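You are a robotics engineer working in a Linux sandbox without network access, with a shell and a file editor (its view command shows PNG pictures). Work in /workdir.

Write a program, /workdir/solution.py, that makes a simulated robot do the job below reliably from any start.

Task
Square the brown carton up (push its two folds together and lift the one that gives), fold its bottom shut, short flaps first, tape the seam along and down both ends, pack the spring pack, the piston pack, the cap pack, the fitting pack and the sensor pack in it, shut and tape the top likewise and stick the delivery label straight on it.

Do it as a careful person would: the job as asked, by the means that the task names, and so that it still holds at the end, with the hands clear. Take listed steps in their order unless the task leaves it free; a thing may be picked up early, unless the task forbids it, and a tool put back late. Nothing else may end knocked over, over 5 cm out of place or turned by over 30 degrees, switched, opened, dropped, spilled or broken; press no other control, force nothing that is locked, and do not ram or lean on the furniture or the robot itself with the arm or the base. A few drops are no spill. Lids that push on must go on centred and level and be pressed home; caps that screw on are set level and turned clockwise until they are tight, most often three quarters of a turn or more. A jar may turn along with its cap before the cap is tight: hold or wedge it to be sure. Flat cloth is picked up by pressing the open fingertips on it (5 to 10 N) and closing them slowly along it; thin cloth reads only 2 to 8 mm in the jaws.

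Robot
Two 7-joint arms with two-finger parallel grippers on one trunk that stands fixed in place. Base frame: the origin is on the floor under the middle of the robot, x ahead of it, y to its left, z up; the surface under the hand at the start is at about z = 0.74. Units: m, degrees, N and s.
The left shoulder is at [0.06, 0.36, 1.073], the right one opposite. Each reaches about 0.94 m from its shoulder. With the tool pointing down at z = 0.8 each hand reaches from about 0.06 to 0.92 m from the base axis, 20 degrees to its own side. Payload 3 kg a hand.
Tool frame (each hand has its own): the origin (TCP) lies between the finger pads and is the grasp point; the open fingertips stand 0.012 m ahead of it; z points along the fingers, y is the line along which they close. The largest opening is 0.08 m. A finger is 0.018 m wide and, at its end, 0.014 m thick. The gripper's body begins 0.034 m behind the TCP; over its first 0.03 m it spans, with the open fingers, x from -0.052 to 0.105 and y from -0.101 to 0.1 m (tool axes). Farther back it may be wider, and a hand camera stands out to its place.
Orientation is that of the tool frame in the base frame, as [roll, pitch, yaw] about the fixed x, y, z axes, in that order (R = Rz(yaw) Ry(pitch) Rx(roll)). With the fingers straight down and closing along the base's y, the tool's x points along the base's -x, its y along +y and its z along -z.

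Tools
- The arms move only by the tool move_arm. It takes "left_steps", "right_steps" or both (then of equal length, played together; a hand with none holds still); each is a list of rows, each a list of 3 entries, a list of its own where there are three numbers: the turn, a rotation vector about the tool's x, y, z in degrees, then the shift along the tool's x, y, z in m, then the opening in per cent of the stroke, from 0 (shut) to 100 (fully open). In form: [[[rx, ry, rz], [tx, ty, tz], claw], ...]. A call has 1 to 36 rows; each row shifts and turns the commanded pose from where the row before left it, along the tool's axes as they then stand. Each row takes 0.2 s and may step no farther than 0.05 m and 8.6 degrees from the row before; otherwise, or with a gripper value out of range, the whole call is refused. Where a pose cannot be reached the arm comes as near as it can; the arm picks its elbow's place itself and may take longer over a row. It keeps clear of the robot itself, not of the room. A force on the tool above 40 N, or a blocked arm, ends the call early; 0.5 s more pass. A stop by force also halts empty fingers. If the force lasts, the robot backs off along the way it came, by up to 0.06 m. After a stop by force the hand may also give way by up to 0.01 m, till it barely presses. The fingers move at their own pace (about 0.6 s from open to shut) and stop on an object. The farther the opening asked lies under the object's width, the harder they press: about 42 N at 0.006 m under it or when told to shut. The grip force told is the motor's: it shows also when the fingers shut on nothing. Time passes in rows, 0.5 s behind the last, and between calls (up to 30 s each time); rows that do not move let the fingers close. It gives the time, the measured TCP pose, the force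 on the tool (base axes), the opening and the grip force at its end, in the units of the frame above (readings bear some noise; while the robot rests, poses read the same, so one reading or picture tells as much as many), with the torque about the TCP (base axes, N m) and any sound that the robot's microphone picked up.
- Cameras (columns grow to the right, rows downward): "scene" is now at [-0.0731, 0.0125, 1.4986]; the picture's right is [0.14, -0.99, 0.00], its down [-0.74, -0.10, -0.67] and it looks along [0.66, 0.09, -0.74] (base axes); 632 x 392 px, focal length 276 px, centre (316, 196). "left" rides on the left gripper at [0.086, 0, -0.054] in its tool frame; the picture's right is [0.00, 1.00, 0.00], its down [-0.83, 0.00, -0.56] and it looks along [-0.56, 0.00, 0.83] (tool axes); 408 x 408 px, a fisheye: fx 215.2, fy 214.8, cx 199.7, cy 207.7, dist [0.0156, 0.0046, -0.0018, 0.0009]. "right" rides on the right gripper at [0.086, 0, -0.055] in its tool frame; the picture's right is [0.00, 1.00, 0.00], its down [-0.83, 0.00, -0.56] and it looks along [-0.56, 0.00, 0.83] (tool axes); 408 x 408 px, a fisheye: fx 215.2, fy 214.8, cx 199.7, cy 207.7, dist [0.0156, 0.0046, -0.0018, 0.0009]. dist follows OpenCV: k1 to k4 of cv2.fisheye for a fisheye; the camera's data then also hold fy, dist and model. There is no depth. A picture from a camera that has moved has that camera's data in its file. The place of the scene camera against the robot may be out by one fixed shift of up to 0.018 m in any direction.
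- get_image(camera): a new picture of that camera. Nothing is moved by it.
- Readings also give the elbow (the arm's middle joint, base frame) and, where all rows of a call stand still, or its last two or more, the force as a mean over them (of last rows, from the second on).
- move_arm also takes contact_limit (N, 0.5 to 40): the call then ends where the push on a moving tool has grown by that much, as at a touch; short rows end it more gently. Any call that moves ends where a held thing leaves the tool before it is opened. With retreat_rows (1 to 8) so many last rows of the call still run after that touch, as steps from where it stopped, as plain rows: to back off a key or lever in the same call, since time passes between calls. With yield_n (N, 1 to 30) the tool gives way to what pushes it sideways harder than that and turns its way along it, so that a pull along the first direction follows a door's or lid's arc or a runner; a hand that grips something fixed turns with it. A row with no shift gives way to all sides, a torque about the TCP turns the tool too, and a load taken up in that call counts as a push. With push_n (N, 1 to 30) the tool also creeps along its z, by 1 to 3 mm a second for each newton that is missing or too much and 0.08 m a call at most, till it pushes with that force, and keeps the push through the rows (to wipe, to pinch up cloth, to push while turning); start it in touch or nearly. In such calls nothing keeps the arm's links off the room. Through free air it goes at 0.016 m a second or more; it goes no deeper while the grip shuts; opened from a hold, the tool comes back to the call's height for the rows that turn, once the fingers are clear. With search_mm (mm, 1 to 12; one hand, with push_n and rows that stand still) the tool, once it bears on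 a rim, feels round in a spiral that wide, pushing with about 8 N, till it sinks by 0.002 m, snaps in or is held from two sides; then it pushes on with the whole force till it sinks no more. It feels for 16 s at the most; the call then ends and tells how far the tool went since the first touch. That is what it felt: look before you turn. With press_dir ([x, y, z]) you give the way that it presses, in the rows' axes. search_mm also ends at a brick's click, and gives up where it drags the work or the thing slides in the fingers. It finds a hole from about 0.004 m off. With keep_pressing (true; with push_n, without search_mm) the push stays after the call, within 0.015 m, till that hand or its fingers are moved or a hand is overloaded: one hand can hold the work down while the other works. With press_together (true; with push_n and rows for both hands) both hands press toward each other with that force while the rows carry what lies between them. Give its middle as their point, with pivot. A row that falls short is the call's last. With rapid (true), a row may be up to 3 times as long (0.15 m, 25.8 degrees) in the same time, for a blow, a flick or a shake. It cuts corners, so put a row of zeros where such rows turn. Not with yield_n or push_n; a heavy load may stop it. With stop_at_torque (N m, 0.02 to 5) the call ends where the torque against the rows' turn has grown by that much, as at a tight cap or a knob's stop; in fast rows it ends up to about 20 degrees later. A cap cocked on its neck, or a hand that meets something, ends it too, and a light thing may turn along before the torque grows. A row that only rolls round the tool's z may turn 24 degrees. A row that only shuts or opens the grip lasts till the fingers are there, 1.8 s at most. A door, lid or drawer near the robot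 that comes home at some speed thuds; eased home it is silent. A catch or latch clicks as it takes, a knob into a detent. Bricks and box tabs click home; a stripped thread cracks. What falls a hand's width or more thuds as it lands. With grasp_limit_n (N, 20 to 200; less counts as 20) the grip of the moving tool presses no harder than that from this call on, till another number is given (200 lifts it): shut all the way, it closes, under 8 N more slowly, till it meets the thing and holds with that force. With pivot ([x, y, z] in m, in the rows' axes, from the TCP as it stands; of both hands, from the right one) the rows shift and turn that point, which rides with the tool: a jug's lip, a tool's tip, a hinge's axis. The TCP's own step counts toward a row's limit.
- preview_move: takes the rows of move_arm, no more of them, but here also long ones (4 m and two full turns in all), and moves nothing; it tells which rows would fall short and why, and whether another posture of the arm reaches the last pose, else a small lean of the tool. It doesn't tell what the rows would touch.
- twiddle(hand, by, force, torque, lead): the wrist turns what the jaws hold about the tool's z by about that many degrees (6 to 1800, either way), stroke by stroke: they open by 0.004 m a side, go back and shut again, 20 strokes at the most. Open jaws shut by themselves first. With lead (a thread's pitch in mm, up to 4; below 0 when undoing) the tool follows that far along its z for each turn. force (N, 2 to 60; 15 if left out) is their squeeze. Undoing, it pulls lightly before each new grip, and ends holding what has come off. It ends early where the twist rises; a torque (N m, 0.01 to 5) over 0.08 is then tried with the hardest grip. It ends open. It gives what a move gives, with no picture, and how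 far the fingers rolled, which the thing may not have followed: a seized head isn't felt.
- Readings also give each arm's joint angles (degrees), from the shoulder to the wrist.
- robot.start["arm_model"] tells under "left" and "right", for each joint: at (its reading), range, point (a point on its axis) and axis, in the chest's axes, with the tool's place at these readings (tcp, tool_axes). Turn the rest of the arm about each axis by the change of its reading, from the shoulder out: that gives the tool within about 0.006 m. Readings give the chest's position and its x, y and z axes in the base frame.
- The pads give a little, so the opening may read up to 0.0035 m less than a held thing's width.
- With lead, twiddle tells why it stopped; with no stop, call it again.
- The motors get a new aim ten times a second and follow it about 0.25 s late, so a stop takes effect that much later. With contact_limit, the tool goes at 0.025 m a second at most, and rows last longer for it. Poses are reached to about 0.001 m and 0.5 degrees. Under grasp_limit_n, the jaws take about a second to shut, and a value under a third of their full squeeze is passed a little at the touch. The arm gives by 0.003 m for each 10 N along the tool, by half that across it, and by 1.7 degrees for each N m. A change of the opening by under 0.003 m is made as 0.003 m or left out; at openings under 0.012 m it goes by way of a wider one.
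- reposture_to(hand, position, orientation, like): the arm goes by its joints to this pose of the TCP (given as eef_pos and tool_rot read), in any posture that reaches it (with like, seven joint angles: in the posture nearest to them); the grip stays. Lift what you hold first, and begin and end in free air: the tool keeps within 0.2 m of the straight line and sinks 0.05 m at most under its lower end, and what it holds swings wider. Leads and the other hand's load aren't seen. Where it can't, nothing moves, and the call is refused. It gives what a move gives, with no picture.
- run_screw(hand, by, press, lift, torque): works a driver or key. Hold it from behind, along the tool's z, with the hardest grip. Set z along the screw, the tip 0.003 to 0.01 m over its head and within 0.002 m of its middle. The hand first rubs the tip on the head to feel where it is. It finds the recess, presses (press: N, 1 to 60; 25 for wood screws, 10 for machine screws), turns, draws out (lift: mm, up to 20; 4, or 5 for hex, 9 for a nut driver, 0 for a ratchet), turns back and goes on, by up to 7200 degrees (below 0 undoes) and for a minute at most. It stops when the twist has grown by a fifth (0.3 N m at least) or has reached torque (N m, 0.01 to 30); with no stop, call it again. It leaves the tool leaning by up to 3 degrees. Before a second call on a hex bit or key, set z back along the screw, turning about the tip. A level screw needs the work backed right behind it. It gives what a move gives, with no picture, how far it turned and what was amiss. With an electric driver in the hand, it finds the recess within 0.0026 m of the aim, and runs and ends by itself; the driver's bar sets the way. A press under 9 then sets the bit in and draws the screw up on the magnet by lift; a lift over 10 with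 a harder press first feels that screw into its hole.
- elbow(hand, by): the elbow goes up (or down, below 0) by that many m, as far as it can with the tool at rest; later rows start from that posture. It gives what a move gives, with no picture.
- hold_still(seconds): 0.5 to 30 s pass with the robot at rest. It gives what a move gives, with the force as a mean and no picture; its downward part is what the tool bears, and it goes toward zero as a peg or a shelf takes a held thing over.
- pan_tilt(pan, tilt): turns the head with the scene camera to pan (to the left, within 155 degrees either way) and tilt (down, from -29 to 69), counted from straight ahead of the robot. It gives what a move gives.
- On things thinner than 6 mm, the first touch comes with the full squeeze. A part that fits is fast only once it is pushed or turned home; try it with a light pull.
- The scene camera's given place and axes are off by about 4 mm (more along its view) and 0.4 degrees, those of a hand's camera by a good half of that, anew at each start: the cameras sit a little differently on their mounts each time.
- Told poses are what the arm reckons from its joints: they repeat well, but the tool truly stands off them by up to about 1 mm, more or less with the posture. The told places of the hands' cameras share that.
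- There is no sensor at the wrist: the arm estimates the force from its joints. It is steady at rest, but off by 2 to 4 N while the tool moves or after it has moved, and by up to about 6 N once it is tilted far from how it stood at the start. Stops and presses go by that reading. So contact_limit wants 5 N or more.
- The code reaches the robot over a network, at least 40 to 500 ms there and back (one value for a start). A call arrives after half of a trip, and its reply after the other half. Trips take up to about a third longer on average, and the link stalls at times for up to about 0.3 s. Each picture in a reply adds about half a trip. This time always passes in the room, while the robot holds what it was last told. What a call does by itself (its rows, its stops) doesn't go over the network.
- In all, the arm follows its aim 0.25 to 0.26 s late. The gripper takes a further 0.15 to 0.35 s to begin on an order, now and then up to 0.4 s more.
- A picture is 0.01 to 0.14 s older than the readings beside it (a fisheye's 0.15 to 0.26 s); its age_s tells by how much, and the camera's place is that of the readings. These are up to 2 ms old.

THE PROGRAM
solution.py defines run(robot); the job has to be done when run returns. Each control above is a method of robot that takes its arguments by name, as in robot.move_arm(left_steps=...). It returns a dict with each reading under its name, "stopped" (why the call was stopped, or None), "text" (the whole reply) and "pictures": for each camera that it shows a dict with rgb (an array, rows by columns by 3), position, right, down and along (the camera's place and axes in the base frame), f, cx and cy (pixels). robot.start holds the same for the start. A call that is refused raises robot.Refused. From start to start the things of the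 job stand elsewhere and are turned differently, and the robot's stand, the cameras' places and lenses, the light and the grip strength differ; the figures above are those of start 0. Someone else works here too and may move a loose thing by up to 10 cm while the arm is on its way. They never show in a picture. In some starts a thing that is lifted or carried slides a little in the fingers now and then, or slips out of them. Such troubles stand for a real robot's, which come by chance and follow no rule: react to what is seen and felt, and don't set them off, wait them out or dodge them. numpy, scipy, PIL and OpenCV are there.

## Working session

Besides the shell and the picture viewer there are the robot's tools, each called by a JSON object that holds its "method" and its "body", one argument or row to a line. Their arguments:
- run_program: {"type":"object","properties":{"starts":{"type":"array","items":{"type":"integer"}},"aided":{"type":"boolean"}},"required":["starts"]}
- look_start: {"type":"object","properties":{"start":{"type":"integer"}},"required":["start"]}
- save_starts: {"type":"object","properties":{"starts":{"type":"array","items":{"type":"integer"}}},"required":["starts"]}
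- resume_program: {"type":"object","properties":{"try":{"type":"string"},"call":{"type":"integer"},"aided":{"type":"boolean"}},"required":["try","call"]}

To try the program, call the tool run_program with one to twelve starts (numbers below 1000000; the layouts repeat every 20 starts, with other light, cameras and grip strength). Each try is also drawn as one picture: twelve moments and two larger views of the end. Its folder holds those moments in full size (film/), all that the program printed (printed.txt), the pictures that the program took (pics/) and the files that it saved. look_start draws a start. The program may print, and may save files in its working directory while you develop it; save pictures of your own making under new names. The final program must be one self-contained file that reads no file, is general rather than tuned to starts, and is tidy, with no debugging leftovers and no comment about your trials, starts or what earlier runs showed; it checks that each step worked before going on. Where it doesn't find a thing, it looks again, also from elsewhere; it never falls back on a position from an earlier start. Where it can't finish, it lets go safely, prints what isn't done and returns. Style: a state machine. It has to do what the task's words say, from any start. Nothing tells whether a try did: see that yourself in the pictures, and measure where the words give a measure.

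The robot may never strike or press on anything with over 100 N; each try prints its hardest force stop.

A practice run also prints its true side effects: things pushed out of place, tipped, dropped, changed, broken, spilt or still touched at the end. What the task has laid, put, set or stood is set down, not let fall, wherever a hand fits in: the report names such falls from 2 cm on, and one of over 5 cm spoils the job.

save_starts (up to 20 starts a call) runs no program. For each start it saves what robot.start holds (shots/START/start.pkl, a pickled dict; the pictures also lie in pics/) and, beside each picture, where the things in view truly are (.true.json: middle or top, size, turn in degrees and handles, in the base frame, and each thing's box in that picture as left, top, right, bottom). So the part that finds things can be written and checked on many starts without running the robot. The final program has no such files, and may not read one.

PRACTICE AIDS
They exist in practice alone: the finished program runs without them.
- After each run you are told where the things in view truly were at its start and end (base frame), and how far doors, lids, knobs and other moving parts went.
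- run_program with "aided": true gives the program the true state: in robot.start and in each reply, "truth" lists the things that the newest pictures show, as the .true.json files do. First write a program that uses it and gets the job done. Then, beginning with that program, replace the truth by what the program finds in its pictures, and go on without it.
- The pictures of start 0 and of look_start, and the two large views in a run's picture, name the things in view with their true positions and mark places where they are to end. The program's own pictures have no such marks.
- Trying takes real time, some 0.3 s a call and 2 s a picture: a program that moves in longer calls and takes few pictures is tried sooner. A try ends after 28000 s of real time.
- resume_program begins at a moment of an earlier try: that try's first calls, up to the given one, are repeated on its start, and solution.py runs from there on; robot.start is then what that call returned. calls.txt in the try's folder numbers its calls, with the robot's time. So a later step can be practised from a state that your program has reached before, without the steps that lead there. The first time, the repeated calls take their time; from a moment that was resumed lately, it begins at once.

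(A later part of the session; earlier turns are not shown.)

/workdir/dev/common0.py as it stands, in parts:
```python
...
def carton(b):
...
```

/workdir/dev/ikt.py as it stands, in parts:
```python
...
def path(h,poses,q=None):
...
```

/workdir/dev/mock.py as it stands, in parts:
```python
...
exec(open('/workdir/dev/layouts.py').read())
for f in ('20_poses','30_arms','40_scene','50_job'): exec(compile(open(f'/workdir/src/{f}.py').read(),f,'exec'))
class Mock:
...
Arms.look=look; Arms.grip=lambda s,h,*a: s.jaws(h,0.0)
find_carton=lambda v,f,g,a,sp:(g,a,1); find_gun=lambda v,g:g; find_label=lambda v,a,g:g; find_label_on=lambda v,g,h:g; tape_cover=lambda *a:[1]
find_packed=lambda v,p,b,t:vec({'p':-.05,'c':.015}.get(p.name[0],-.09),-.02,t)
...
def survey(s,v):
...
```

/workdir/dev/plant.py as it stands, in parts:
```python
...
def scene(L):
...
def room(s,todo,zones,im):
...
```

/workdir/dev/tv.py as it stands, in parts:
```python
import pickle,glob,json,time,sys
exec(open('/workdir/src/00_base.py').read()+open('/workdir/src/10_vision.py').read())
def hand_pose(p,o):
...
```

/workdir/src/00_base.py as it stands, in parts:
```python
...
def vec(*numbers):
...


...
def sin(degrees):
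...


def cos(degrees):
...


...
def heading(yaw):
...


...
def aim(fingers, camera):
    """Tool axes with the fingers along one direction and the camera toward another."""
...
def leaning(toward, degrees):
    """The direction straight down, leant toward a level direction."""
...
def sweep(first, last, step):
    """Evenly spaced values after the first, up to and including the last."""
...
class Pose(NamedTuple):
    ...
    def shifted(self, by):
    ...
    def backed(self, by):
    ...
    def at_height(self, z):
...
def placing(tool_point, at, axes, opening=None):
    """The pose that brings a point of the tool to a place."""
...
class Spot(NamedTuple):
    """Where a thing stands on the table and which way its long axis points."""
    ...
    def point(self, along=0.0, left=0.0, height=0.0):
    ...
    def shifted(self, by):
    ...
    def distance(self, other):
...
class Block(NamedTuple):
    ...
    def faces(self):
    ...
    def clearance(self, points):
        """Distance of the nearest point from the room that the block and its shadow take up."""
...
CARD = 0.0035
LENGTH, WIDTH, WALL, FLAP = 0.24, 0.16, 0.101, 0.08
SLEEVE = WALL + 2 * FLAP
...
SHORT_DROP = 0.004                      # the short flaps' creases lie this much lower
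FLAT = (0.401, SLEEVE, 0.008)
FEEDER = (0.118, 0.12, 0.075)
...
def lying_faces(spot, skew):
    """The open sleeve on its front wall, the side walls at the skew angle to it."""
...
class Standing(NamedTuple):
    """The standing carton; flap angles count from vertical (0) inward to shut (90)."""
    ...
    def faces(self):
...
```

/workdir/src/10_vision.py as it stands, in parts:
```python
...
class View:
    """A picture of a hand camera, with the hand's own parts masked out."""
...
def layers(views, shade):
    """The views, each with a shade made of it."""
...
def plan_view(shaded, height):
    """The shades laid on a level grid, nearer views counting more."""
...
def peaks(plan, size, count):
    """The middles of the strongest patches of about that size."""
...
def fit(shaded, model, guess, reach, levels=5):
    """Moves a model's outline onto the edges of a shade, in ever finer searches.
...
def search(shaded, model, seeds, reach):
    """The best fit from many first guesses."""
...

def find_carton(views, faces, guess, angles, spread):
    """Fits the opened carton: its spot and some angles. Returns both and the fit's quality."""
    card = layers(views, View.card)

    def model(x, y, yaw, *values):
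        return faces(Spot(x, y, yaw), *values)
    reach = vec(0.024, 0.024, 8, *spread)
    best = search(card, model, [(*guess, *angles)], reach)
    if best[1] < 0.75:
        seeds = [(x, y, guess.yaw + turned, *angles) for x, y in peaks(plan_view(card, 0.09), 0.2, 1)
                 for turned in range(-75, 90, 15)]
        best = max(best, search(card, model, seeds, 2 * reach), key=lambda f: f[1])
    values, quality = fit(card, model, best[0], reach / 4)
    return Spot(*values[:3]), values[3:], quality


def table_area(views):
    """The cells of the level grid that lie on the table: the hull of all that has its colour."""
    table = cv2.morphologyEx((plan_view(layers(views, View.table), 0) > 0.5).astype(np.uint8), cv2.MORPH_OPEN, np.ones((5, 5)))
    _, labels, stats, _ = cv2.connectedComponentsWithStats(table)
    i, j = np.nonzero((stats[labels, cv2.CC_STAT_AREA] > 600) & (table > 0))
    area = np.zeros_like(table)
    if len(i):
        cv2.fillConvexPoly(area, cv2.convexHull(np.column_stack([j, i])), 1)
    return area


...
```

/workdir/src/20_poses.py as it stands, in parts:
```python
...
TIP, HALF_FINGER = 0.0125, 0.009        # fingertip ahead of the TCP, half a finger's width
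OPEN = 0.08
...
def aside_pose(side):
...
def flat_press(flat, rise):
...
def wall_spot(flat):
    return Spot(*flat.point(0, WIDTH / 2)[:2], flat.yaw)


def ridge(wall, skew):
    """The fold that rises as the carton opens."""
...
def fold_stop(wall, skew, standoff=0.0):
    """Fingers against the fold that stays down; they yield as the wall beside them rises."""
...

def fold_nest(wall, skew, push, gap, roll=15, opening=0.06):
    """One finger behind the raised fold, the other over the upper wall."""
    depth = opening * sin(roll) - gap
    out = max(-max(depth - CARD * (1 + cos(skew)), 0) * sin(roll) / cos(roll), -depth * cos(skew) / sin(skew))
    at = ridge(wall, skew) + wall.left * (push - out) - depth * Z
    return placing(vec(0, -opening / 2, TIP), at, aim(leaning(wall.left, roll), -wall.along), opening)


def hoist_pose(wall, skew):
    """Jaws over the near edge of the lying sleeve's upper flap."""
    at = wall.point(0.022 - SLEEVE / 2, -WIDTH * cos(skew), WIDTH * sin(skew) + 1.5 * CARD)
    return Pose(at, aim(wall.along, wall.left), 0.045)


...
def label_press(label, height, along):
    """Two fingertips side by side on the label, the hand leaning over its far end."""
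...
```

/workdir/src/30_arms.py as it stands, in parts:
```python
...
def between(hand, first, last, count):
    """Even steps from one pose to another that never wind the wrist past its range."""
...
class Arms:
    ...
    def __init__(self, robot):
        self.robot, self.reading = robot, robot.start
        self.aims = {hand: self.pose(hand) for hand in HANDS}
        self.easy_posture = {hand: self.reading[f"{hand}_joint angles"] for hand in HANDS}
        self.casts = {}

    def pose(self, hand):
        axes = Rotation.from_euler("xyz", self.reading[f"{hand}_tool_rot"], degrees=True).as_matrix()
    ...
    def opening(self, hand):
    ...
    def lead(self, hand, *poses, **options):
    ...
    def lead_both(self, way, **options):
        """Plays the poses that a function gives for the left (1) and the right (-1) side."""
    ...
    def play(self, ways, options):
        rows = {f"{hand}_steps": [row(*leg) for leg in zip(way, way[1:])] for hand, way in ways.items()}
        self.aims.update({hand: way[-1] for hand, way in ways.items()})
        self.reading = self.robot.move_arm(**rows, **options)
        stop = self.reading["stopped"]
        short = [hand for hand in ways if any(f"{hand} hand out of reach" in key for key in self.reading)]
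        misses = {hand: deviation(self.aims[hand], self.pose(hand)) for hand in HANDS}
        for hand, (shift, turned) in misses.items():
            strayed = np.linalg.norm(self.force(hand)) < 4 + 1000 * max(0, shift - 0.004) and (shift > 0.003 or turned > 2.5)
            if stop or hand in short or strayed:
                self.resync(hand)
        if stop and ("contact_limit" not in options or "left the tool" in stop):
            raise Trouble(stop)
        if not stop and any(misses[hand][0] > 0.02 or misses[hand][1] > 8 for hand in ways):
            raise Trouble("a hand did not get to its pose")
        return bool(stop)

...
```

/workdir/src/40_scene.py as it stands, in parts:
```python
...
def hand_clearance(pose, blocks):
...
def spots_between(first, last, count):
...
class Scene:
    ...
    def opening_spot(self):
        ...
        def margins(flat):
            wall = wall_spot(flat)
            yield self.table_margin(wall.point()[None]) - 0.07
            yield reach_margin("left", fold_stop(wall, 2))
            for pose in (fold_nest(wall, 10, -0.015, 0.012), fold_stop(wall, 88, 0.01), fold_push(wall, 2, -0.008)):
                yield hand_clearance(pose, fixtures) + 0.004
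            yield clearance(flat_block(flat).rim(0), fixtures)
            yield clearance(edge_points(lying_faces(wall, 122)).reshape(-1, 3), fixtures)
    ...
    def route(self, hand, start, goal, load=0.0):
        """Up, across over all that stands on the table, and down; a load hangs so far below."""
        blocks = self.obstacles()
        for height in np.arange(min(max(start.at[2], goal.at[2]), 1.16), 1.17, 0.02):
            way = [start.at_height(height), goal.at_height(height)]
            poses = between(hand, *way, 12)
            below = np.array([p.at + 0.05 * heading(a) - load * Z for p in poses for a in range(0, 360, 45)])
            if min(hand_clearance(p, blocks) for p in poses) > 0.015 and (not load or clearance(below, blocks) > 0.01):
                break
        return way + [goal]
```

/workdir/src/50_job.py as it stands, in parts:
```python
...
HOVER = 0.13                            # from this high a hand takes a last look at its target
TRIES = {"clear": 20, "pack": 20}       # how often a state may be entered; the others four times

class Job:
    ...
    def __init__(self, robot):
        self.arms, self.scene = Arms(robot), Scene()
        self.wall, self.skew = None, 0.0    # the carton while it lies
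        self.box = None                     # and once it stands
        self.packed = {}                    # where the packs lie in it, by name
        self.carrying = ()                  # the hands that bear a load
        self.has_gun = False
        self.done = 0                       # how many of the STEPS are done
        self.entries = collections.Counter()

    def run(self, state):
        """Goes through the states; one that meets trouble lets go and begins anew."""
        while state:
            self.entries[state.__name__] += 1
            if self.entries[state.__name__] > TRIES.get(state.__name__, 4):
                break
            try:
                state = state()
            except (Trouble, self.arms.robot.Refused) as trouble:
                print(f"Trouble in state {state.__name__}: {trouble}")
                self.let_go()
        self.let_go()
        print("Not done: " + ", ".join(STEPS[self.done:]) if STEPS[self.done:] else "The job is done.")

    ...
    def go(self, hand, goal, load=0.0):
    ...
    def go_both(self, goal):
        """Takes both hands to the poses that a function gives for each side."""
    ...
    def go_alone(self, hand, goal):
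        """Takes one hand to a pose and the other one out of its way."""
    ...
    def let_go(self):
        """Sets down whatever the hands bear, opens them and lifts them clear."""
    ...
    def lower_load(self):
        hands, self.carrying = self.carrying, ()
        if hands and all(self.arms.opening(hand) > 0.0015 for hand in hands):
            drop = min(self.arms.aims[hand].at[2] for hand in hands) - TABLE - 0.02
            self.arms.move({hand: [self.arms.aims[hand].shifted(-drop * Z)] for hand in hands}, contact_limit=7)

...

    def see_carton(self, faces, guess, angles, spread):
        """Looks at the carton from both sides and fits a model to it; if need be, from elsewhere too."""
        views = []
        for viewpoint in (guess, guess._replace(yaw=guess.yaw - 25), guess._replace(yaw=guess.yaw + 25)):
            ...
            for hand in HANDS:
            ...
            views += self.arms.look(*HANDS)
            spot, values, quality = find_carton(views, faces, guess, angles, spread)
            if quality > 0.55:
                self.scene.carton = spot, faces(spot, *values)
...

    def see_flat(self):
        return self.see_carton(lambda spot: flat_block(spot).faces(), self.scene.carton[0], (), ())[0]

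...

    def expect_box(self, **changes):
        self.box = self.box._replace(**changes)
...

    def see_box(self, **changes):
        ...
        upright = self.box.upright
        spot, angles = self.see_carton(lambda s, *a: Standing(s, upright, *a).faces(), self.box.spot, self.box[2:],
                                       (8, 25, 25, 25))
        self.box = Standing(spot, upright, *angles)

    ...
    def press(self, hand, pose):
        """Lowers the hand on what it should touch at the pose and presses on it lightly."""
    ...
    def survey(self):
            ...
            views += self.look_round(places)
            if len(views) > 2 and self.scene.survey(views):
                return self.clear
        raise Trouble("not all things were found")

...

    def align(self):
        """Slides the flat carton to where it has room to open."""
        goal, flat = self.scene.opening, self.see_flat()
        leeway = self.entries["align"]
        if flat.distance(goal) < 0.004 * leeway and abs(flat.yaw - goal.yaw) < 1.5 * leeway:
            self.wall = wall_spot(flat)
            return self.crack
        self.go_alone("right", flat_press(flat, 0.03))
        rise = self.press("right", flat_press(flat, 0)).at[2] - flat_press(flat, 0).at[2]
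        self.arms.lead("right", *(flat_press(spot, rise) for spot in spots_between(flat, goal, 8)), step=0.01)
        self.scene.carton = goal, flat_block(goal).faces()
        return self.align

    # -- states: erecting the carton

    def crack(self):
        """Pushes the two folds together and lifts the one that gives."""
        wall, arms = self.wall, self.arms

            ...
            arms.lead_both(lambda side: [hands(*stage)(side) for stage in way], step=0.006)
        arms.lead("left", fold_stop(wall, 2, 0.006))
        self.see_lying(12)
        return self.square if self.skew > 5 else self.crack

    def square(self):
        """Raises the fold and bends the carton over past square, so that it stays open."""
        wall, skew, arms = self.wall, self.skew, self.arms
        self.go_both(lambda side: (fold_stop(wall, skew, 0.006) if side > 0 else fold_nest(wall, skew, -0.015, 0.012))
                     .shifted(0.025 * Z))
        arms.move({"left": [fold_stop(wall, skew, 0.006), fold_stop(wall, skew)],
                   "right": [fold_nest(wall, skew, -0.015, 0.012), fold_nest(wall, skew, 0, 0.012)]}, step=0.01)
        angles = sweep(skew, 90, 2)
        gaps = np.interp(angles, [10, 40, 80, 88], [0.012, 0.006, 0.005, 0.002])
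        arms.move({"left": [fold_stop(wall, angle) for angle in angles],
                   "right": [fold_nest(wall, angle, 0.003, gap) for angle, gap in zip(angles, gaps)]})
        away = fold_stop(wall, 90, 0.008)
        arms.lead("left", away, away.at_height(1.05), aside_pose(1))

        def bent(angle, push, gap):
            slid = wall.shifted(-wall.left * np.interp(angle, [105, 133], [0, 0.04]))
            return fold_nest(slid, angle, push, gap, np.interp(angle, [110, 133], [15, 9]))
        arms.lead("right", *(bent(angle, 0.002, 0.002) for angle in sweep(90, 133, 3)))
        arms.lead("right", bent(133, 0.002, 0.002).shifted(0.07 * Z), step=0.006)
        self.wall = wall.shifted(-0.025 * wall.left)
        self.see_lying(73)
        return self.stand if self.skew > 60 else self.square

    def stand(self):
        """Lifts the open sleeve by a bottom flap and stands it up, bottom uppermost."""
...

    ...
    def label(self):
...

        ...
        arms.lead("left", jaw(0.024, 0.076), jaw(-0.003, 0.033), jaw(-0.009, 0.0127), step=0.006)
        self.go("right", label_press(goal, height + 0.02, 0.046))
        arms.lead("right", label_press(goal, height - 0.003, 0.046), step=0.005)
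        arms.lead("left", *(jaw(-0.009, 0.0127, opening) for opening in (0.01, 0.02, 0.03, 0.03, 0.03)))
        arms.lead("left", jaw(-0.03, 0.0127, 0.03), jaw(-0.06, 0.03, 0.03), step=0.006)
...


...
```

```bash
cd /workdir && ./lg 053_start13 9 92; cat runs/053_start4/calls.txt | sed -n 14,19p | cut -c1-400
```

```text
# /workdir/runs/053_start13
9 27s go_alone>go_both:1469 L(734,2,903) R(500,-500,1100) 
 SEE sensor pack (733,4)y97.1 0.036
12 30s restage>pick:1469 L(732,4,803) 
13 32s restage>pick:1469 L(733,5,773) 
14 34s grip>jaws:1469 L(733,5,773) o39.7/22N sensor=(733,2,758)y-83
15 35s restage>pick:1469 L(732,5,793) o39.7/22N sensor=(732,2,777)y-83
16 38s restage>go:1469 L(520,191,798) o39.7/22N sensor=(520,188,783)y-83
17 40s make_room>restage:1469 L(520,191,773) o39.7/21N STOP row 1 (left hand): touchi 
18 41s restage>jaws:1469 L(520,191,773) 
19 42s make_room>restage:1469 L(520,190,903) 
 SEE sensor pack (518,189)y96.8 0.036
==== clear (call 21, real 89 s)
22 47s go_alone>go_both:1469 L(586,242,917) R(500,-500,1100) 
 SEE cap pack (628,246)y54.0 0.042
25 49s drag>press:1469 L(585,245,802) 
26 51s drag>press:1469 L(586,245,788) miss7/0 STOP row 1 (left hand): touchi 
27 52s drag>press:1469 L(586,245,786)F(2,0,4) miss2/1 
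28 53s make_room>drag:1469 L(551,246,787)F(3,0,4) miss2/1 cap=(595,246,761)y54
29 54s make_room>drag:1469 L(550,246,914) 
 SEE cap pack (592,247)y54.2 0.042
==== clear (call 31, real 107 s)
==== align (call 31, real 107 s)
32 60s see_carton>go_both:1475 L(457,-108,1098) R(488,-410,1099) 
33 62s reposture_to see_carton>ease:1475 L(457,-108,1098)
     C_right_wall=2
 SEE carton (543,-253)y5.8 () q0.98
37 68s go_alone>go_both:1480 L(499,260,1100) R(543,-252,792) 
38 69s press:1481 R(543,-252,776) 
39 70s press:1481 R(543,-252,765) miss12/0 STOP row 1 (right hand): touch 
40 71s press:1481 R(544,-252,766)F(-2,1,7) miss3/0 
41 74s :1482 R(590,-210,765)F(-2,-3,9) miss3/0 C=(586,-134,742)y-89 
==== align (call 41, real 132 s)
42 78s see_carton>go_both:1475 L(518,-59,1098) R(520,-362,1099) 
 SEE carton (585,-215)y1.3 () q0.98
==== crack (call 45, real 144 s)
46 84s go_both:1494 L(581,2,779) R(590,-430,780) 
47 85s :1495 L(581,2,754) R(590,-430,756) 
48 87s :1498 L(584,8,753)F(-0,24,4) miss13/1 q(24,44,10,105,-13,33,-46) R(590,-410,756)F(2,-28,-1) miss12/1 C=(587,-121,742)y-89
49 88s :1498 L(584,8,753)F(-0,24,4) miss13/1 q(24,44,10,105,-13,33,-46) R(590,-408,768)F(2,-26,0) miss11/1 C_left_wall=6 C_right_wall=6 C_back_wall=174
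50 96s :1498 L(581,-4,754) R(590,-425,785) C=(585,-133,742)y-89 C_left_wall=12 C_right_wall=12 C_back_wall=168
51 97s :1498 L(581,-4,754) R(590,-432,778) 
52 98s :1499 L(581,2,754) 
53 102s see_carton>go_both:1500 L(509,16,1100) R(515,-290,1100) 
 SEE carton (583,-137)y1.3 (11.4) q0.96
==== square (call 56, real 187 s)
57 108s go_both:1506 L(580,-2,778) R(589,-405,819) 
58 110s :1508 L(579,-8,754) R(590,-390,794) C=(585,-137,742)y-88
59 118s :1512 L(578,24,753) R(586,-252,914) 
60 119s :1512 L(579,31,753) R(586,-232,913) 
61 124s :1515 L(500,260,1098) 
62 128s :1520 R(585,-168,874) 
63 131s :1521 R(584,-168,944) 
64 135s see_carton>go_both:1523 L(510,-11,1099) R(516,-316,1098) 
 SEE carton (574,-149)y91.0 (70.5) q0.39
68 138s see_carton>go_both:1523 L(580,5,1098) R(458,-274,1099) 
 SEE carton (584,-141)y1.8 (32.1) q0.55
==== square (call 71, real 234 s)
72 144s go_both:1506 L(578,-2,779) R(591,-387,874) 
73 146s :1508 L(579,-8,754) R(591,-372,849) 
74 153s :1512 L(578,29,754) R(587,-235,914) 
75 157s :1515 L(500,260,1101) 
76 161s :1520 R(584,-170,874) 
77 164s :1521 R(584,-171,945) 
78 168s see_carton>go_both:1523 L(509,-17,1099) R(518,-320,1100) 
 SEE carton (587,-143)y2.2 (58.9) q0.37
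82 172s see_carton>go_both:1523 L(579,1,1098) R(460,-278,1099) 
 SEE carton (584,-142)y1.8 (31.8) q0.55
86 177s see_carton>go_both:1523 L(453,-61,1100) R(591,-332,1099) 
 SEE carton (584,-142)y1.8 (31.8) q0.53
!!!! Trouble in state square: the carton was not found
91 181s release:1314 L(453,-61,1100) R(590,-332,1099) 
92 185s go_both:1314 L(500,260,1100) R(499,-500,1100) 
==== square (call 92, real 302 s)
14 29.1 s move_arm
15 30.1 s move_arm
16 32.5 s move_arm
17 32.6 s get_image
18 33.1 s move_arm
19 34.7 s move_arm
```

```bash
cd /workdir && ls dev && cat dev/ex5.py && grep -n "nest" dev/*.py | grep -v mock | head -30
```

```text
base0.py
cam.py
coll.py
common0.py
crop.py
ex1.py
ex10.py
ex11.py
ex12.py
ex13.py
ex14.py
ex15.py
ex16.py
ex17.py
ex18.py
ex19.py
ex2.py
ex20.py
ex21.py
ex22.py
ex3.py
ex4.py
ex5.py
ex6.py
ex7.py
ex8.py
ex9.py
geo.py
ikt.py
kin.py
layouts.py
mock.py
mont.py
overlay.py
plant.py
tv.py
a=V(cd(-84),sd(-84),0); bb=np.cross(Z,a)
RR=frame(-Z,-a)
def corner(c,t): return c+a*(0.12+0.16*cd(t)+0.0035*sd(t))+Z*(0.007+0.16*sd(t))
def nest(c,t,da=0,g=0.002,ro=10,o=0.06):
    y=-a*cd(ro)+Z*sd(ro); z=-Z*cd(ro)-a*sd(ro); R=np.column_stack([np.cross(y,z),y,z])
    d=o*sd(ro)-g
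    s=max(-max(d-0.0035*(1+cd(t)),0)*sd(ro)/cd(ro),-d*cd(t)/sd(t)) if t<125 else 0.006
    E=corner(c,t)+a*(s-da)-Z*d
    return (E-R@V(0,-o/2,0.0125),R,o)
def left(c,t):
    e=c-a*(0.12+0.001+0.0035*sd(t)+max(0,0.036-0.055*cd(t)/max(sd(t),0.01)))+0.0015*Z
    return (e-RR@V(-0.009,0,0.012),RR,0.045)
RO=frame(-Z,a)
def side(c,t,da=0,dz=0.009): return (corner(c,t)-a*da-dz*Z-RO@V(-0.009,0,0.012),RO,0.045)
def main(robot):
    b=Bot(robot)
    c=V(0.562,-0.138,0.74)
    b.go(left=up(left(c,2),0.12*Z-0.005*a),right=up(side(c,2,-0.006),0.1*Z)); b.look('scene')
    b.go(left=up(left(c,2),-0.005*a),right=side(c,2,-0.006),step=0.02); allang(b,'down')
    for t,d in ((2,0.015),(2,0.026),(2.5,0.026),(3,0.026),(4,0.026),(6,0.026),(10,0.022),(20,0.014),(30,0.008),(45,0.005),(30,0),(15,0),(10,-0.01)):
        b.go(right=side(c,t,d),left=left(c,2),step=0.008); allang(b,'squeeze %g %g'%(t,d))
    b.go(right=[up(side(c,10,-0.02),0.08*Z),up(nest(c,10,-0.02),0.08*Z),nest(c,10,-0.02,0.012,15),nest(c,10,0,0.012,15)]); allang(b,'nest')
    for t0_,t1 in ((10,30),(30,50),(50,60),(60,70),(70,80),(80,90)):
        ts=np.arange(t0_+2,t1+1,2)
        b.go(right=[nest(c,t,0.005,np.interp(t,[10,40,80,90],[0.012,0.004,0.002,-0.004]),15) for t in ts],left=[left(c,t) for t in ts]); allang(b,'lift %d'%t1)
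    b.look('scene','s0')
    b.go(left=up(left(c,90),-0.03*a)); allang(b,'left off')
    b.go(left=up(left(c,90),-0.2*a+0.25*Z))
    cc=lambda t: c+a*np.interp(t,[120,170],[0,0.16])
    for t0_,t1 in ((90,105),(105,120),(120,135),(135,150),(150,165),(165,174)):
        ts=np.arange(t0_+3,t1+1,3)
        b.go(right=[nest(cc(t),t,0.002,np.interp(t,[90,120],[-0.004,-0.002]),np.interp(t,[110,150],[15,4]),np.interp(t,[120,150],[0.06,0.06])) for t in ts]); allang(b,'over %d'%t1)
        if t1 in (135,174): b.look('scene','s%d'%t1)
    cc=lambda t: c+a*np.interp(t,[120,170],[0.06,0.16])
    for t0_,t1 in ((174,150),(150,135),(135,120),(120,105),(105,90)):
        ts=np.arange(t0_-3,t1-1,-3)
        b.go(right=[nest(cc(t),t,-0.01,0.0,4) for t in ts]); allang(b,'back %d'%t1)
    b.go(right=up(nest(cc(90),90,-0.01,0,4),0.1*Z+0.1*a)); b.look('scene','s2'); allang(b,'released')
dev/ex2.py:13:def nest(c,t,da=0,dz=0,o=0.04):
dev/ex2.py:25:def nest(c,t,da=0,dz=0):
dev/ex5.py:4:def nest(c,t,da=0,g=0.002,ro=10,o=0.06):
dev/ex5.py:22:    b.go(right=[up(side(c,10,-0.02),0.08*Z),up(nest(c,10,-0.02),0.08*Z),nest(c,10,-0.02,0.012,15),nest(c,10,0,0.012,15)]); allang(b,'nest')
dev/ex5.py:25:        b.go(right=[nest(c,t,0.005,np.interp(t,[10,40,80,90],[0.012,0.004,0.002,-0.004]),15) for t in ts],left=[left(c,t) for t in ts]); allang(b,'lift %d'%t1)
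dev/ex5.py:32:        b.go(right=[nest(cc(t),t,0.002,np.interp(t,[90,120],[-0.004,-0.002]),np.interp(t,[110,150],[15,4]),np.interp(t,[120,150],[0.06,0.06])) for t in ts]); allang(b,'over %d'%t1)
dev/ex5.py:37:        b.go(right=[nest(cc(t),t,-0.01,0.0,4) for t in ts]); allang(b,'back %d'%t1)
dev/ex5.py:38:    b.go(right=up(nest(cc(90),90,-0.01,0,4),0.1*Z+0.1*a)); b.look('scene','s2'); allang(b,'released')
```

```bash
cd /workdir && ls runs | head -30 | tr '\n' ' '; for r in runs/018* runs/019*; do echo $r; cut -c1-230 $r/log.txt | sed -n 1,200p | grep -E "^ ?(nest|lift|over|left off|back|released)|nest|lift|over" | head -40; done; cat dev/ex6.py | head -30
```

```text
002_start1 003_start0 004_start13 005_start13 006_start13 007_start13 008_start13 009_start13 010_start13 011_start13 012_start0 013_start0 014_start0 015_start0 016_start13 017_start13 018_start13 019_start13 020_start13 021_start13 022_start13 023_start13 024_start13 025_start13 026_start13 027_start13 028_start13 029_start13 030_start0 030_start13 runs/018_start13
nest t=47.5 FL [0.7, 1.4, 0.2] FR [0.1, -1.5, -2.0] C=[0.561, -0.138, 0.742] yaw -84 tilt 0 left_wall=11.9
lift 30 t=50.1 FL [0.1, 4.4, 0.4] FR [3.2, -6.9, 1.7] C=[0.561, -0.135, 0.742] yaw -84 tilt 0 left_wall=28.7
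lift 50 t=52.7 FL [0.4, 6.9, -0.8] FR [1.6, -7.2, 4.9] C=[0.562, -0.134, 0.742] yaw -84 tilt 0 left_wall=47.7
lift 60 t=54.3 FL [-0.3, 10.2, 4.4] FR [0.7, -12.4, 5.7] C=[0.562, -0.134, 0.742] yaw -84 tilt 0 left_wall=57
lift 70 t=56.0 FL [-3.1, 8.9, 12.1] FR [1.3, -13.4, 8.0] C=[0.562, -0.134, 0.742] yaw -84 tilt 0 left_wall=67.3
lift 80 t=57.6 FL [-1.3, 12.3, 12.6] FR [-0.1, -12.2, 13.8] C=[0.562, -0.134, 0.742] yaw -84 tilt 0 left_wall=77.6
lift 90 t=59.2 FL [-0.9, 14.1, 9.3] FR [-6.6, -9.2, 30.2] C=[0.562, -0.134, 0.742] yaw -84 tilt 0 left_wall=87.2
left off t=61.0 FL [1.6, -0.5, -0.1] FR [-5.0, -4.7, 29.6] C=[0.562, -0.134, 0.742] yaw -84 tilt 0 left_wall=88.4 right_wall=88.4
over 105 t=65.6 FL [0.5, 0.8, -2.1] FR [-4.2, 2.7, 32.8] C=[0.562, -0.134, 0.742] yaw -84 tilt 0 left_wall=101.9 right_wall=101.9
over 120 t=67.2 FL [1.6, -0.3, -0.4] FR [1.4, 0.3, 0.6] C=[0.564, -0.154, 0.742] yaw -84 tilt 0 left_wall=125.3 right_wall=125.3
over 135 t=68.8 FL [1.6, -0.3, -0.4] FR [1.0, -0.6, 1.1] C=[0.568, -0.181, 0.742] yaw -84 tilt 0 left_wall=135 right_wall=135
    b.go(right=[nest(cc(t),t,0.002,np.interp(t,[90,120],[-0.004,-0.002]),np.interp(t,[110,150],[15,4]),np.interp(t,[120,150],[0.06,0.06])) for t in ts]); allang(b,'over %d'%t1)
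runs/019_start13
def main(robot):
    b=Bot(robot)
    b.look('scene'); allang(b,'start')
    p,R=b.pose('right')
    b.go(right=(p+0.02*Z,R,0.08)); allang(b,'up 2')
    b.go(right=(p+0.16*Z,R,0.08)); allang(b,'up 16')
    for i in range(4):
        b.wait(3); b.look('scene'); allang(b,'wait')
    b.look('scene','s0')
```

View /workdir/runs/053_start4/f057_trouble.jpg

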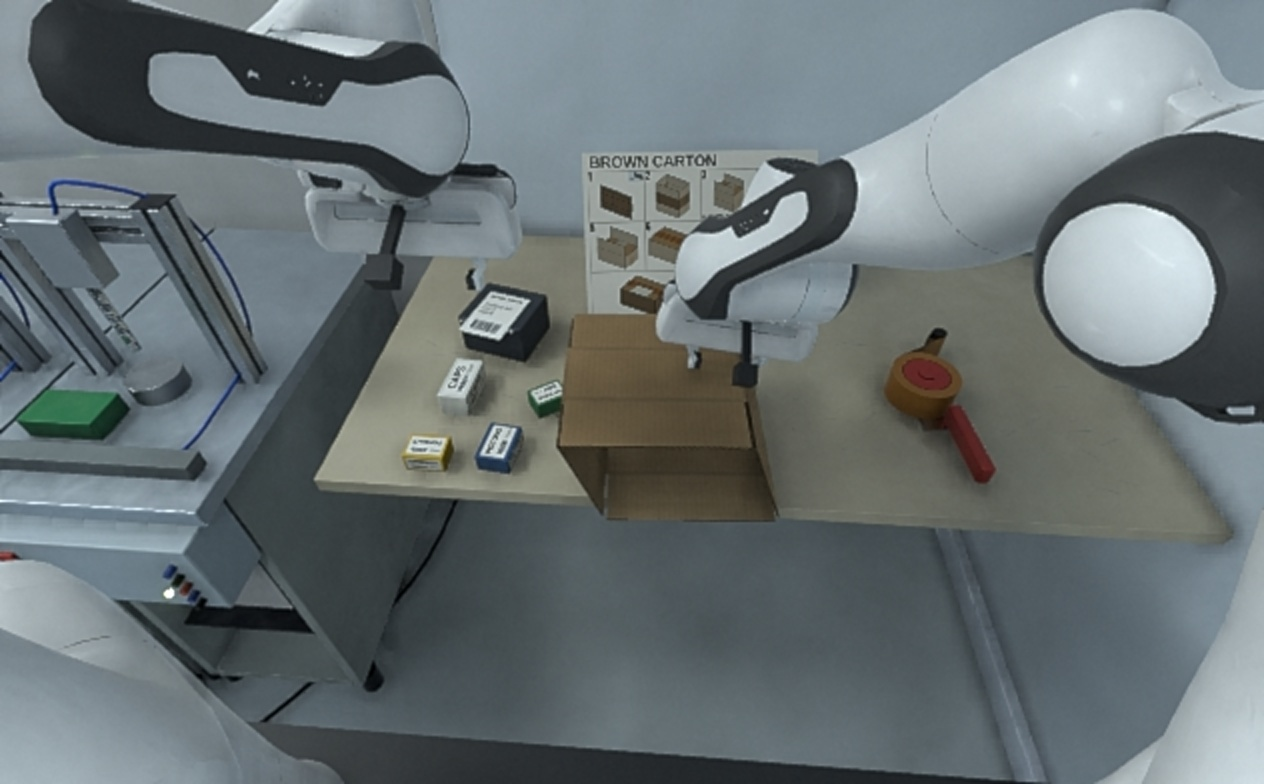

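```bash
cd /workdir && cat > dev/ed.py <<'E'
def sub(f,a,b):
    f='/workdir/src/'+{'base':'00_base','vision':'10_vision','poses':'20_poses','arms':'30_arms','scene':'40_scene','job':'50_job'}[f]+'.py'
    s=open(f).read(); assert s.count(a)==1,(f,a,s.count(a)); open(f,'w').write(s.replace(a,b))
def cut(f,a,z,b):
    """replace from the start of a up to the start of z"""
    f='/workdir/src/'+{'base':'00_base','vision':'10_vision','poses':'20_poses','arms':'30_arms','scene':'40_scene','job':'50_job'}[f]+'.py'
    s=open(f).read(); assert s.count(a)==1,(f,a,s.count(a)); i=s.index(a); j=s.index(z,i+1) if z else len(s); open(f,'w').write(s[:i]+b+s[j:])
E
python3 - <<'E'
import sys; sys.path.insert(0,'dev')
from ed import *
cut('scene','        for height in np.arange(min(max(start.at[2]',None,'''        for height in np.arange(min(start.at[2], goal.at[2], 1.16), 1.17, 0.02):
            way = [pose.at_height(max(height, pose.at[2])) for pose in (start, goal)]
            poses = between(hand, *way, 16)
            below = np.array([p.at + 0.05 * heading(a) - load * Z for p in poses for a in range(0, 360, 45)])
            if min(hand_clearance(p, blocks) for p in poses) > 0.015 and (not load or clearance(below, blocks) > 0.01):
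                break
        return way + [goal]
''')
cut('poses','def fold_nest(','def hoist_pose','''def fold_nest(wall, skew, push, gap, roll=15):
    """One finger behind the raised fold, the other over the upper wall."""
    depth = OPEN * sin(roll) - gap
    out = max(-(depth - CARD * (1 + cos(skew))) * sin(roll) / cos(roll), -depth * cos(skew) / sin(skew))
    at = ridge(wall, skew) + wall.left * (push - out) - depth * Z
    return placing(vec(0, -OPEN / 2, TIP), at, aim(leaning(wall.left, roll), -wall.along), OPEN)


''')
sub('poses','''    return Spot(*flat.point(0, WIDTH / 2)[:2], flat.yaw)
''','''    return flat.shifted(flat.left * WIDTH / 2)


def flat_spot(wall):
    return wall.shifted(-wall.left * WIDTH / 2)
''')
sub('scene','fold_nest(wall, 10, -0.015, 0.012)','fold_nest(wall, 10, -0.015, 0.006)')
cut('vision','def find_carton(','def table_area','''def find_carton(views, faces, guess, shapes, spread):
    """Fits the carton's spot and some angles, of which the first set is the likeliest.

    Returns the spot, the angles and the fit's quality.
    """
    card = layers(views, View.card)

    def model(x, y, yaw, *angles):
        return faces(Spot(x, y, yaw), *angles)

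    def centred(x, y, yaw, angles):
        middle = model(0, 0, yaw, *angles).mean((0, 1))
        return x - middle[0], y - middle[1], yaw, *angles
    reach = vec(0.024, 0.024, 8, *spread)
    best = search(card, model, [(*guess, *shapes[0])], reach)
    if best[1] < 0.8:
        seeds = [centred(x, y, guess.yaw + turned, angles) for x, y in peaks(plan_view(card, 0.06), 0.2, 1)
                 for turned in range(-80, 90, 20) for angles in shapes]
        best = max(best, search(card, model, seeds + [(*guess, *angles) for angles in shapes], 1.6 * reach),
                   key=lambda f: f[1])
    values, quality = fit(card, model, best[0], reach / 4)
    return Spot(*values[:3]), values[3:], quality


''')
sub('job','def see_carton(self, faces, guess, angles, spread):','def see_carton(self, faces, guess, shapes, spread):')
sub('job','find_carton(views, faces, guess, angles, spread)\n            if quality > 0.55:','find_carton(views, faces, guess, shapes, spread)\n            if quality > 0.65:')
cut('job','    def see_flat(self):','    def expect_box','''    def expect_lying(self, wall, skew):
        self.wall, self.skew = wall, skew
        self.scene.carton = wall, lying_faces(wall, skew)

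    def see_lying(self):
        shapes = [[skew] for skew in (self.skew, 6, 30, 52, 75)]
        self.wall, (skew,) = self.see_carton(lying_faces, self.wall, shapes, [15])
        self.skew = max(skew, FLAT_SKEW)

''')
sub('job','''        spot, angles = self.see_carton(lambda s, *a: Standing(s, upright, *a).faces(), self.box.spot, self.box[2:],
                                       (8, 25, 25, 25))''','''        shapes = [self.box[2:], (80, 0, 0, 0), (90, -45, -45, 20), (90, 40, 40, 86), (90, 90, 90, 90)]
        spot, angles = self.see_carton(lambda s, *a: Standing(s, upright, *a).faces(), self.box.spot, shapes,
                                       (8, 25, 25, 25))''')
sub('base','FLAT = (0.401, SLEEVE, 0.008)','FLAT, FLAT_SKEW = (0.401, SLEEVE, 0.008), 2')
cut('job','    def align(self):','    def crack','''    def align(self):
        """Looks how far the lying carton is open; if it is flat, slides it to where it has room."""
        self.see_lying()
        if self.skew > 60:
            return self.stand
        goal, flat = self.scene.opening, flat_spot(self.wall)
        leeway = self.entries["align"]
        if self.skew > 25 or flat.distance(goal) < 0.005 * leeway and abs(flat.yaw - goal.yaw) < 1.5 * leeway:
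            return self.square if self.skew > 7 else self.crack
        self.go_alone("right", flat_press(flat, 0.03))
        rise = self.press("right", flat_press(flat, 0)).at[2] - flat_press(flat, 0).at[2]
        self.arms.lead("right", *(flat_press(spot, rise) for spot in spots_between(flat, goal, 8)), step=0.01)
        self.expect_lying(wall_spot(goal), self.skew)
        return self.align

    # -- states: erecting the carton

''')
sub('job','''        arms.lead("left", fold_stop(wall, 2, 0.006))
        self.see_lying(12)
        return self.square if self.skew > 5 else self.crack
''','''        arms.lead("left", fold_stop(wall, 2, 0.006))
        self.expect_lying(wall, 12)
        return self.align
''')
cut('job','        wall, skew, arms = self.wall, self.skew, self.arms\n        self.go_both(lambda side: (fold_stop','    def stand(self)','''        wall, skew, arms = self.wall, self.skew, self.arms

        def hands(angle, standoff, push, gap):
            return lambda side: fold_stop(wall, angle, standoff) if side > 0 else fold_nest(wall, angle, push, gap)
        self.go_both(lambda side: hands(skew, 0.008, -0.015, 0.006)(side).shifted(0.025 * Z))
        arms.lead_both(lambda side: [hands(skew, 0.008, -0.015, 0.006)(side), hands(skew, 0, 0, 0.006)(side)], step=0.01)
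        self.expect_lying(wall, 90)
        arms.lead_both(lambda side: [hands(angle, 0, 0.003, np.interp(angle, [78, 90], [0.006, -0.003]))(side)
                                     for angle in sweep(skew, 90, 2.5)])
        away = fold_stop(wall, 90, 0.008)
        arms.lead("left", away, away.at_height(1.05), aside_pose(1))

        def bent(angle):
            slid = wall.shifted(-wall.left * np.interp(angle, [120, 133], [0, 0.025]))
            return fold_nest(slid, angle, 0.003, np.interp(angle, [90, 120], [-0.003, 0]), np.interp(angle, [110, 133], [15, 9]))
        arms.lead("right", *map(bent, sweep(90, 133, 3)))
        arms.lead("right", bent(133).shifted(0.1 * Z - 0.08 * wall.left), step=0.01)
        self.expect_lying(wall.shifted(-0.025 * wall.left), 73)
        return self.align

''')
sub('job','''            if len(views) > 2 and self.scene.survey(views):
                return self.clear''','''            if len(views) > 2 and self.scene.survey(views):
                self.wall = wall_spot(self.scene.carton[0])
                return self.clear''')
sub('job','self.wall, self.skew = None, 0.0    # the carton while it lies','self.wall, self.skew = None, FLAT_SKEW  # the carton while it lies')
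sub('job','TRIES = {"clear": 20, "pack": 20}       # how often a state may be entered; the others four times',
 'TRIES = {"clear": 20, "align": 14, "pack": 20}          # how often a state may be entered; others four times\nFALLBACK = {"crack": "align", "square": "align", "stand": "align"}  # where to go on after trouble')
sub('job','''                self.let_go()
        self.let_go()''','''                self.let_go()
                state = getattr(self, FALLBACK.get(state.__name__, state.__name__))
        self.let_go()''')
sub('job','''        if hands and all(self.arms.opening(hand) > 0.0015 for hand in hands):''','''        if hands and not self.arms.lost_hold and all(self.arms.opening(hand) > 0.0015 for hand in hands):''')
sub('arms','''        stop = self.reading["stopped"]
''','''        stop = self.reading["stopped"]
        self.lost_hold = "left the tool" in (stop or "")
''')
sub('arms','or "left the tool" in stop):','or self.lost_hold):')
sub('arms','        self.casts = {}\n','        self.casts = {}\n        self.lost_hold = False\n')
E
sed -i 's/find_carton=lambda v,f,g,a,sp:(g,a,1)/find_carton=lambda v,f,g,a,sp:(g,a[0],1)/' dev/mock.py
(timeout 500 python3 dev/mock.py 1 > /tmp/m1.txt 2>&1 & timeout 500 python3 dev/mock.py 11 > /tmp/m11.txt 2>&1; wait); cat /tmp/m1.txt /tmp/m11.txt | cut -c1-220 | grep -v "'box'"; ./build
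```

```text
LAYOUT 1
   align:236>press:188 {'hitright': ((0.195), (0.738))}
   align:237 {'hitright': ((0.219), (0.738))}
   shut:348 {'hands': (0.014)}
   shut:348 {'hands': (0.014)}
   ease left shut:356>see_box:117>see_carton:92 [-63.  23.  97. 128.  -7.  27. -31.]
   label:567>take_label:556 {'hitleft': ((-0.001), (0.806))}
   label:573>go:48 {'hands': (0.002)}
The job is done.
sim 762 calls 278 pics 70
LAYOUT 11
   clear:222>make_room:198>restage:159>pick:150 {'left': ((0.005), array([ 0.79, -0.14,  0.77]), array([  38.,   89.,   -8.,   30.,  -24.,   28., -132.]))}
   clear:222>make_room:198>restage:159>pick:152 {'left': ((0.003), array([ 0.79, -0.14,  0.77]), array([  42.,   90.,  -21.,   30.,   -6.,   27., -137.]))}
   align:236>press:188 {'hitright': ((0.163), (0.738))}
   align:237 {'hitright': ((0.169), (0.738))}
   shut:348 {'hands': (0.014)}
   shut:348 {'hands': (0.014)}
   ease left shut:356>see_box:117>see_carton:92 [-61.  23. 102. 131. -18.  24. -15.]
   label:567>take_label:556 {'hitleft': ((-0.001), (0.806))}
   label:573>go:48 {'hands': (0.005)}
The job is done.
sim 737 calls 267 pics 68
['align', 'clear', 'crack', 'label', 'pack', 'shut', 'splay', 'square', 'stand', 'survey', 'tape', 'turn_over']
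```

```bash
cd /workdir && python3 - <<'E'
import sys; sys.path.insert(0,'dev')
from ed import *
sub('job','''        self.go("right", label_press(goal, height + 0.02, 0.046))
        arms.lead("right", label_press(goal, height - 0.003, 0.046), step=0.005)
''','''        self.go("right", label_press(goal, height + 0.012, 0.046).backed(0.04))
        arms.lead("right", *(label_press(goal, height + rise, 0.046) for rise in (0.012, -0.003)), step=0.008)
''')
E
./build trouble=2
```

```text
['align', 'clear', 'crack', 'label', 'pack', 'shut', 'splay', 'square', 'stand', 'survey', 'tape', 'turn_over']
```

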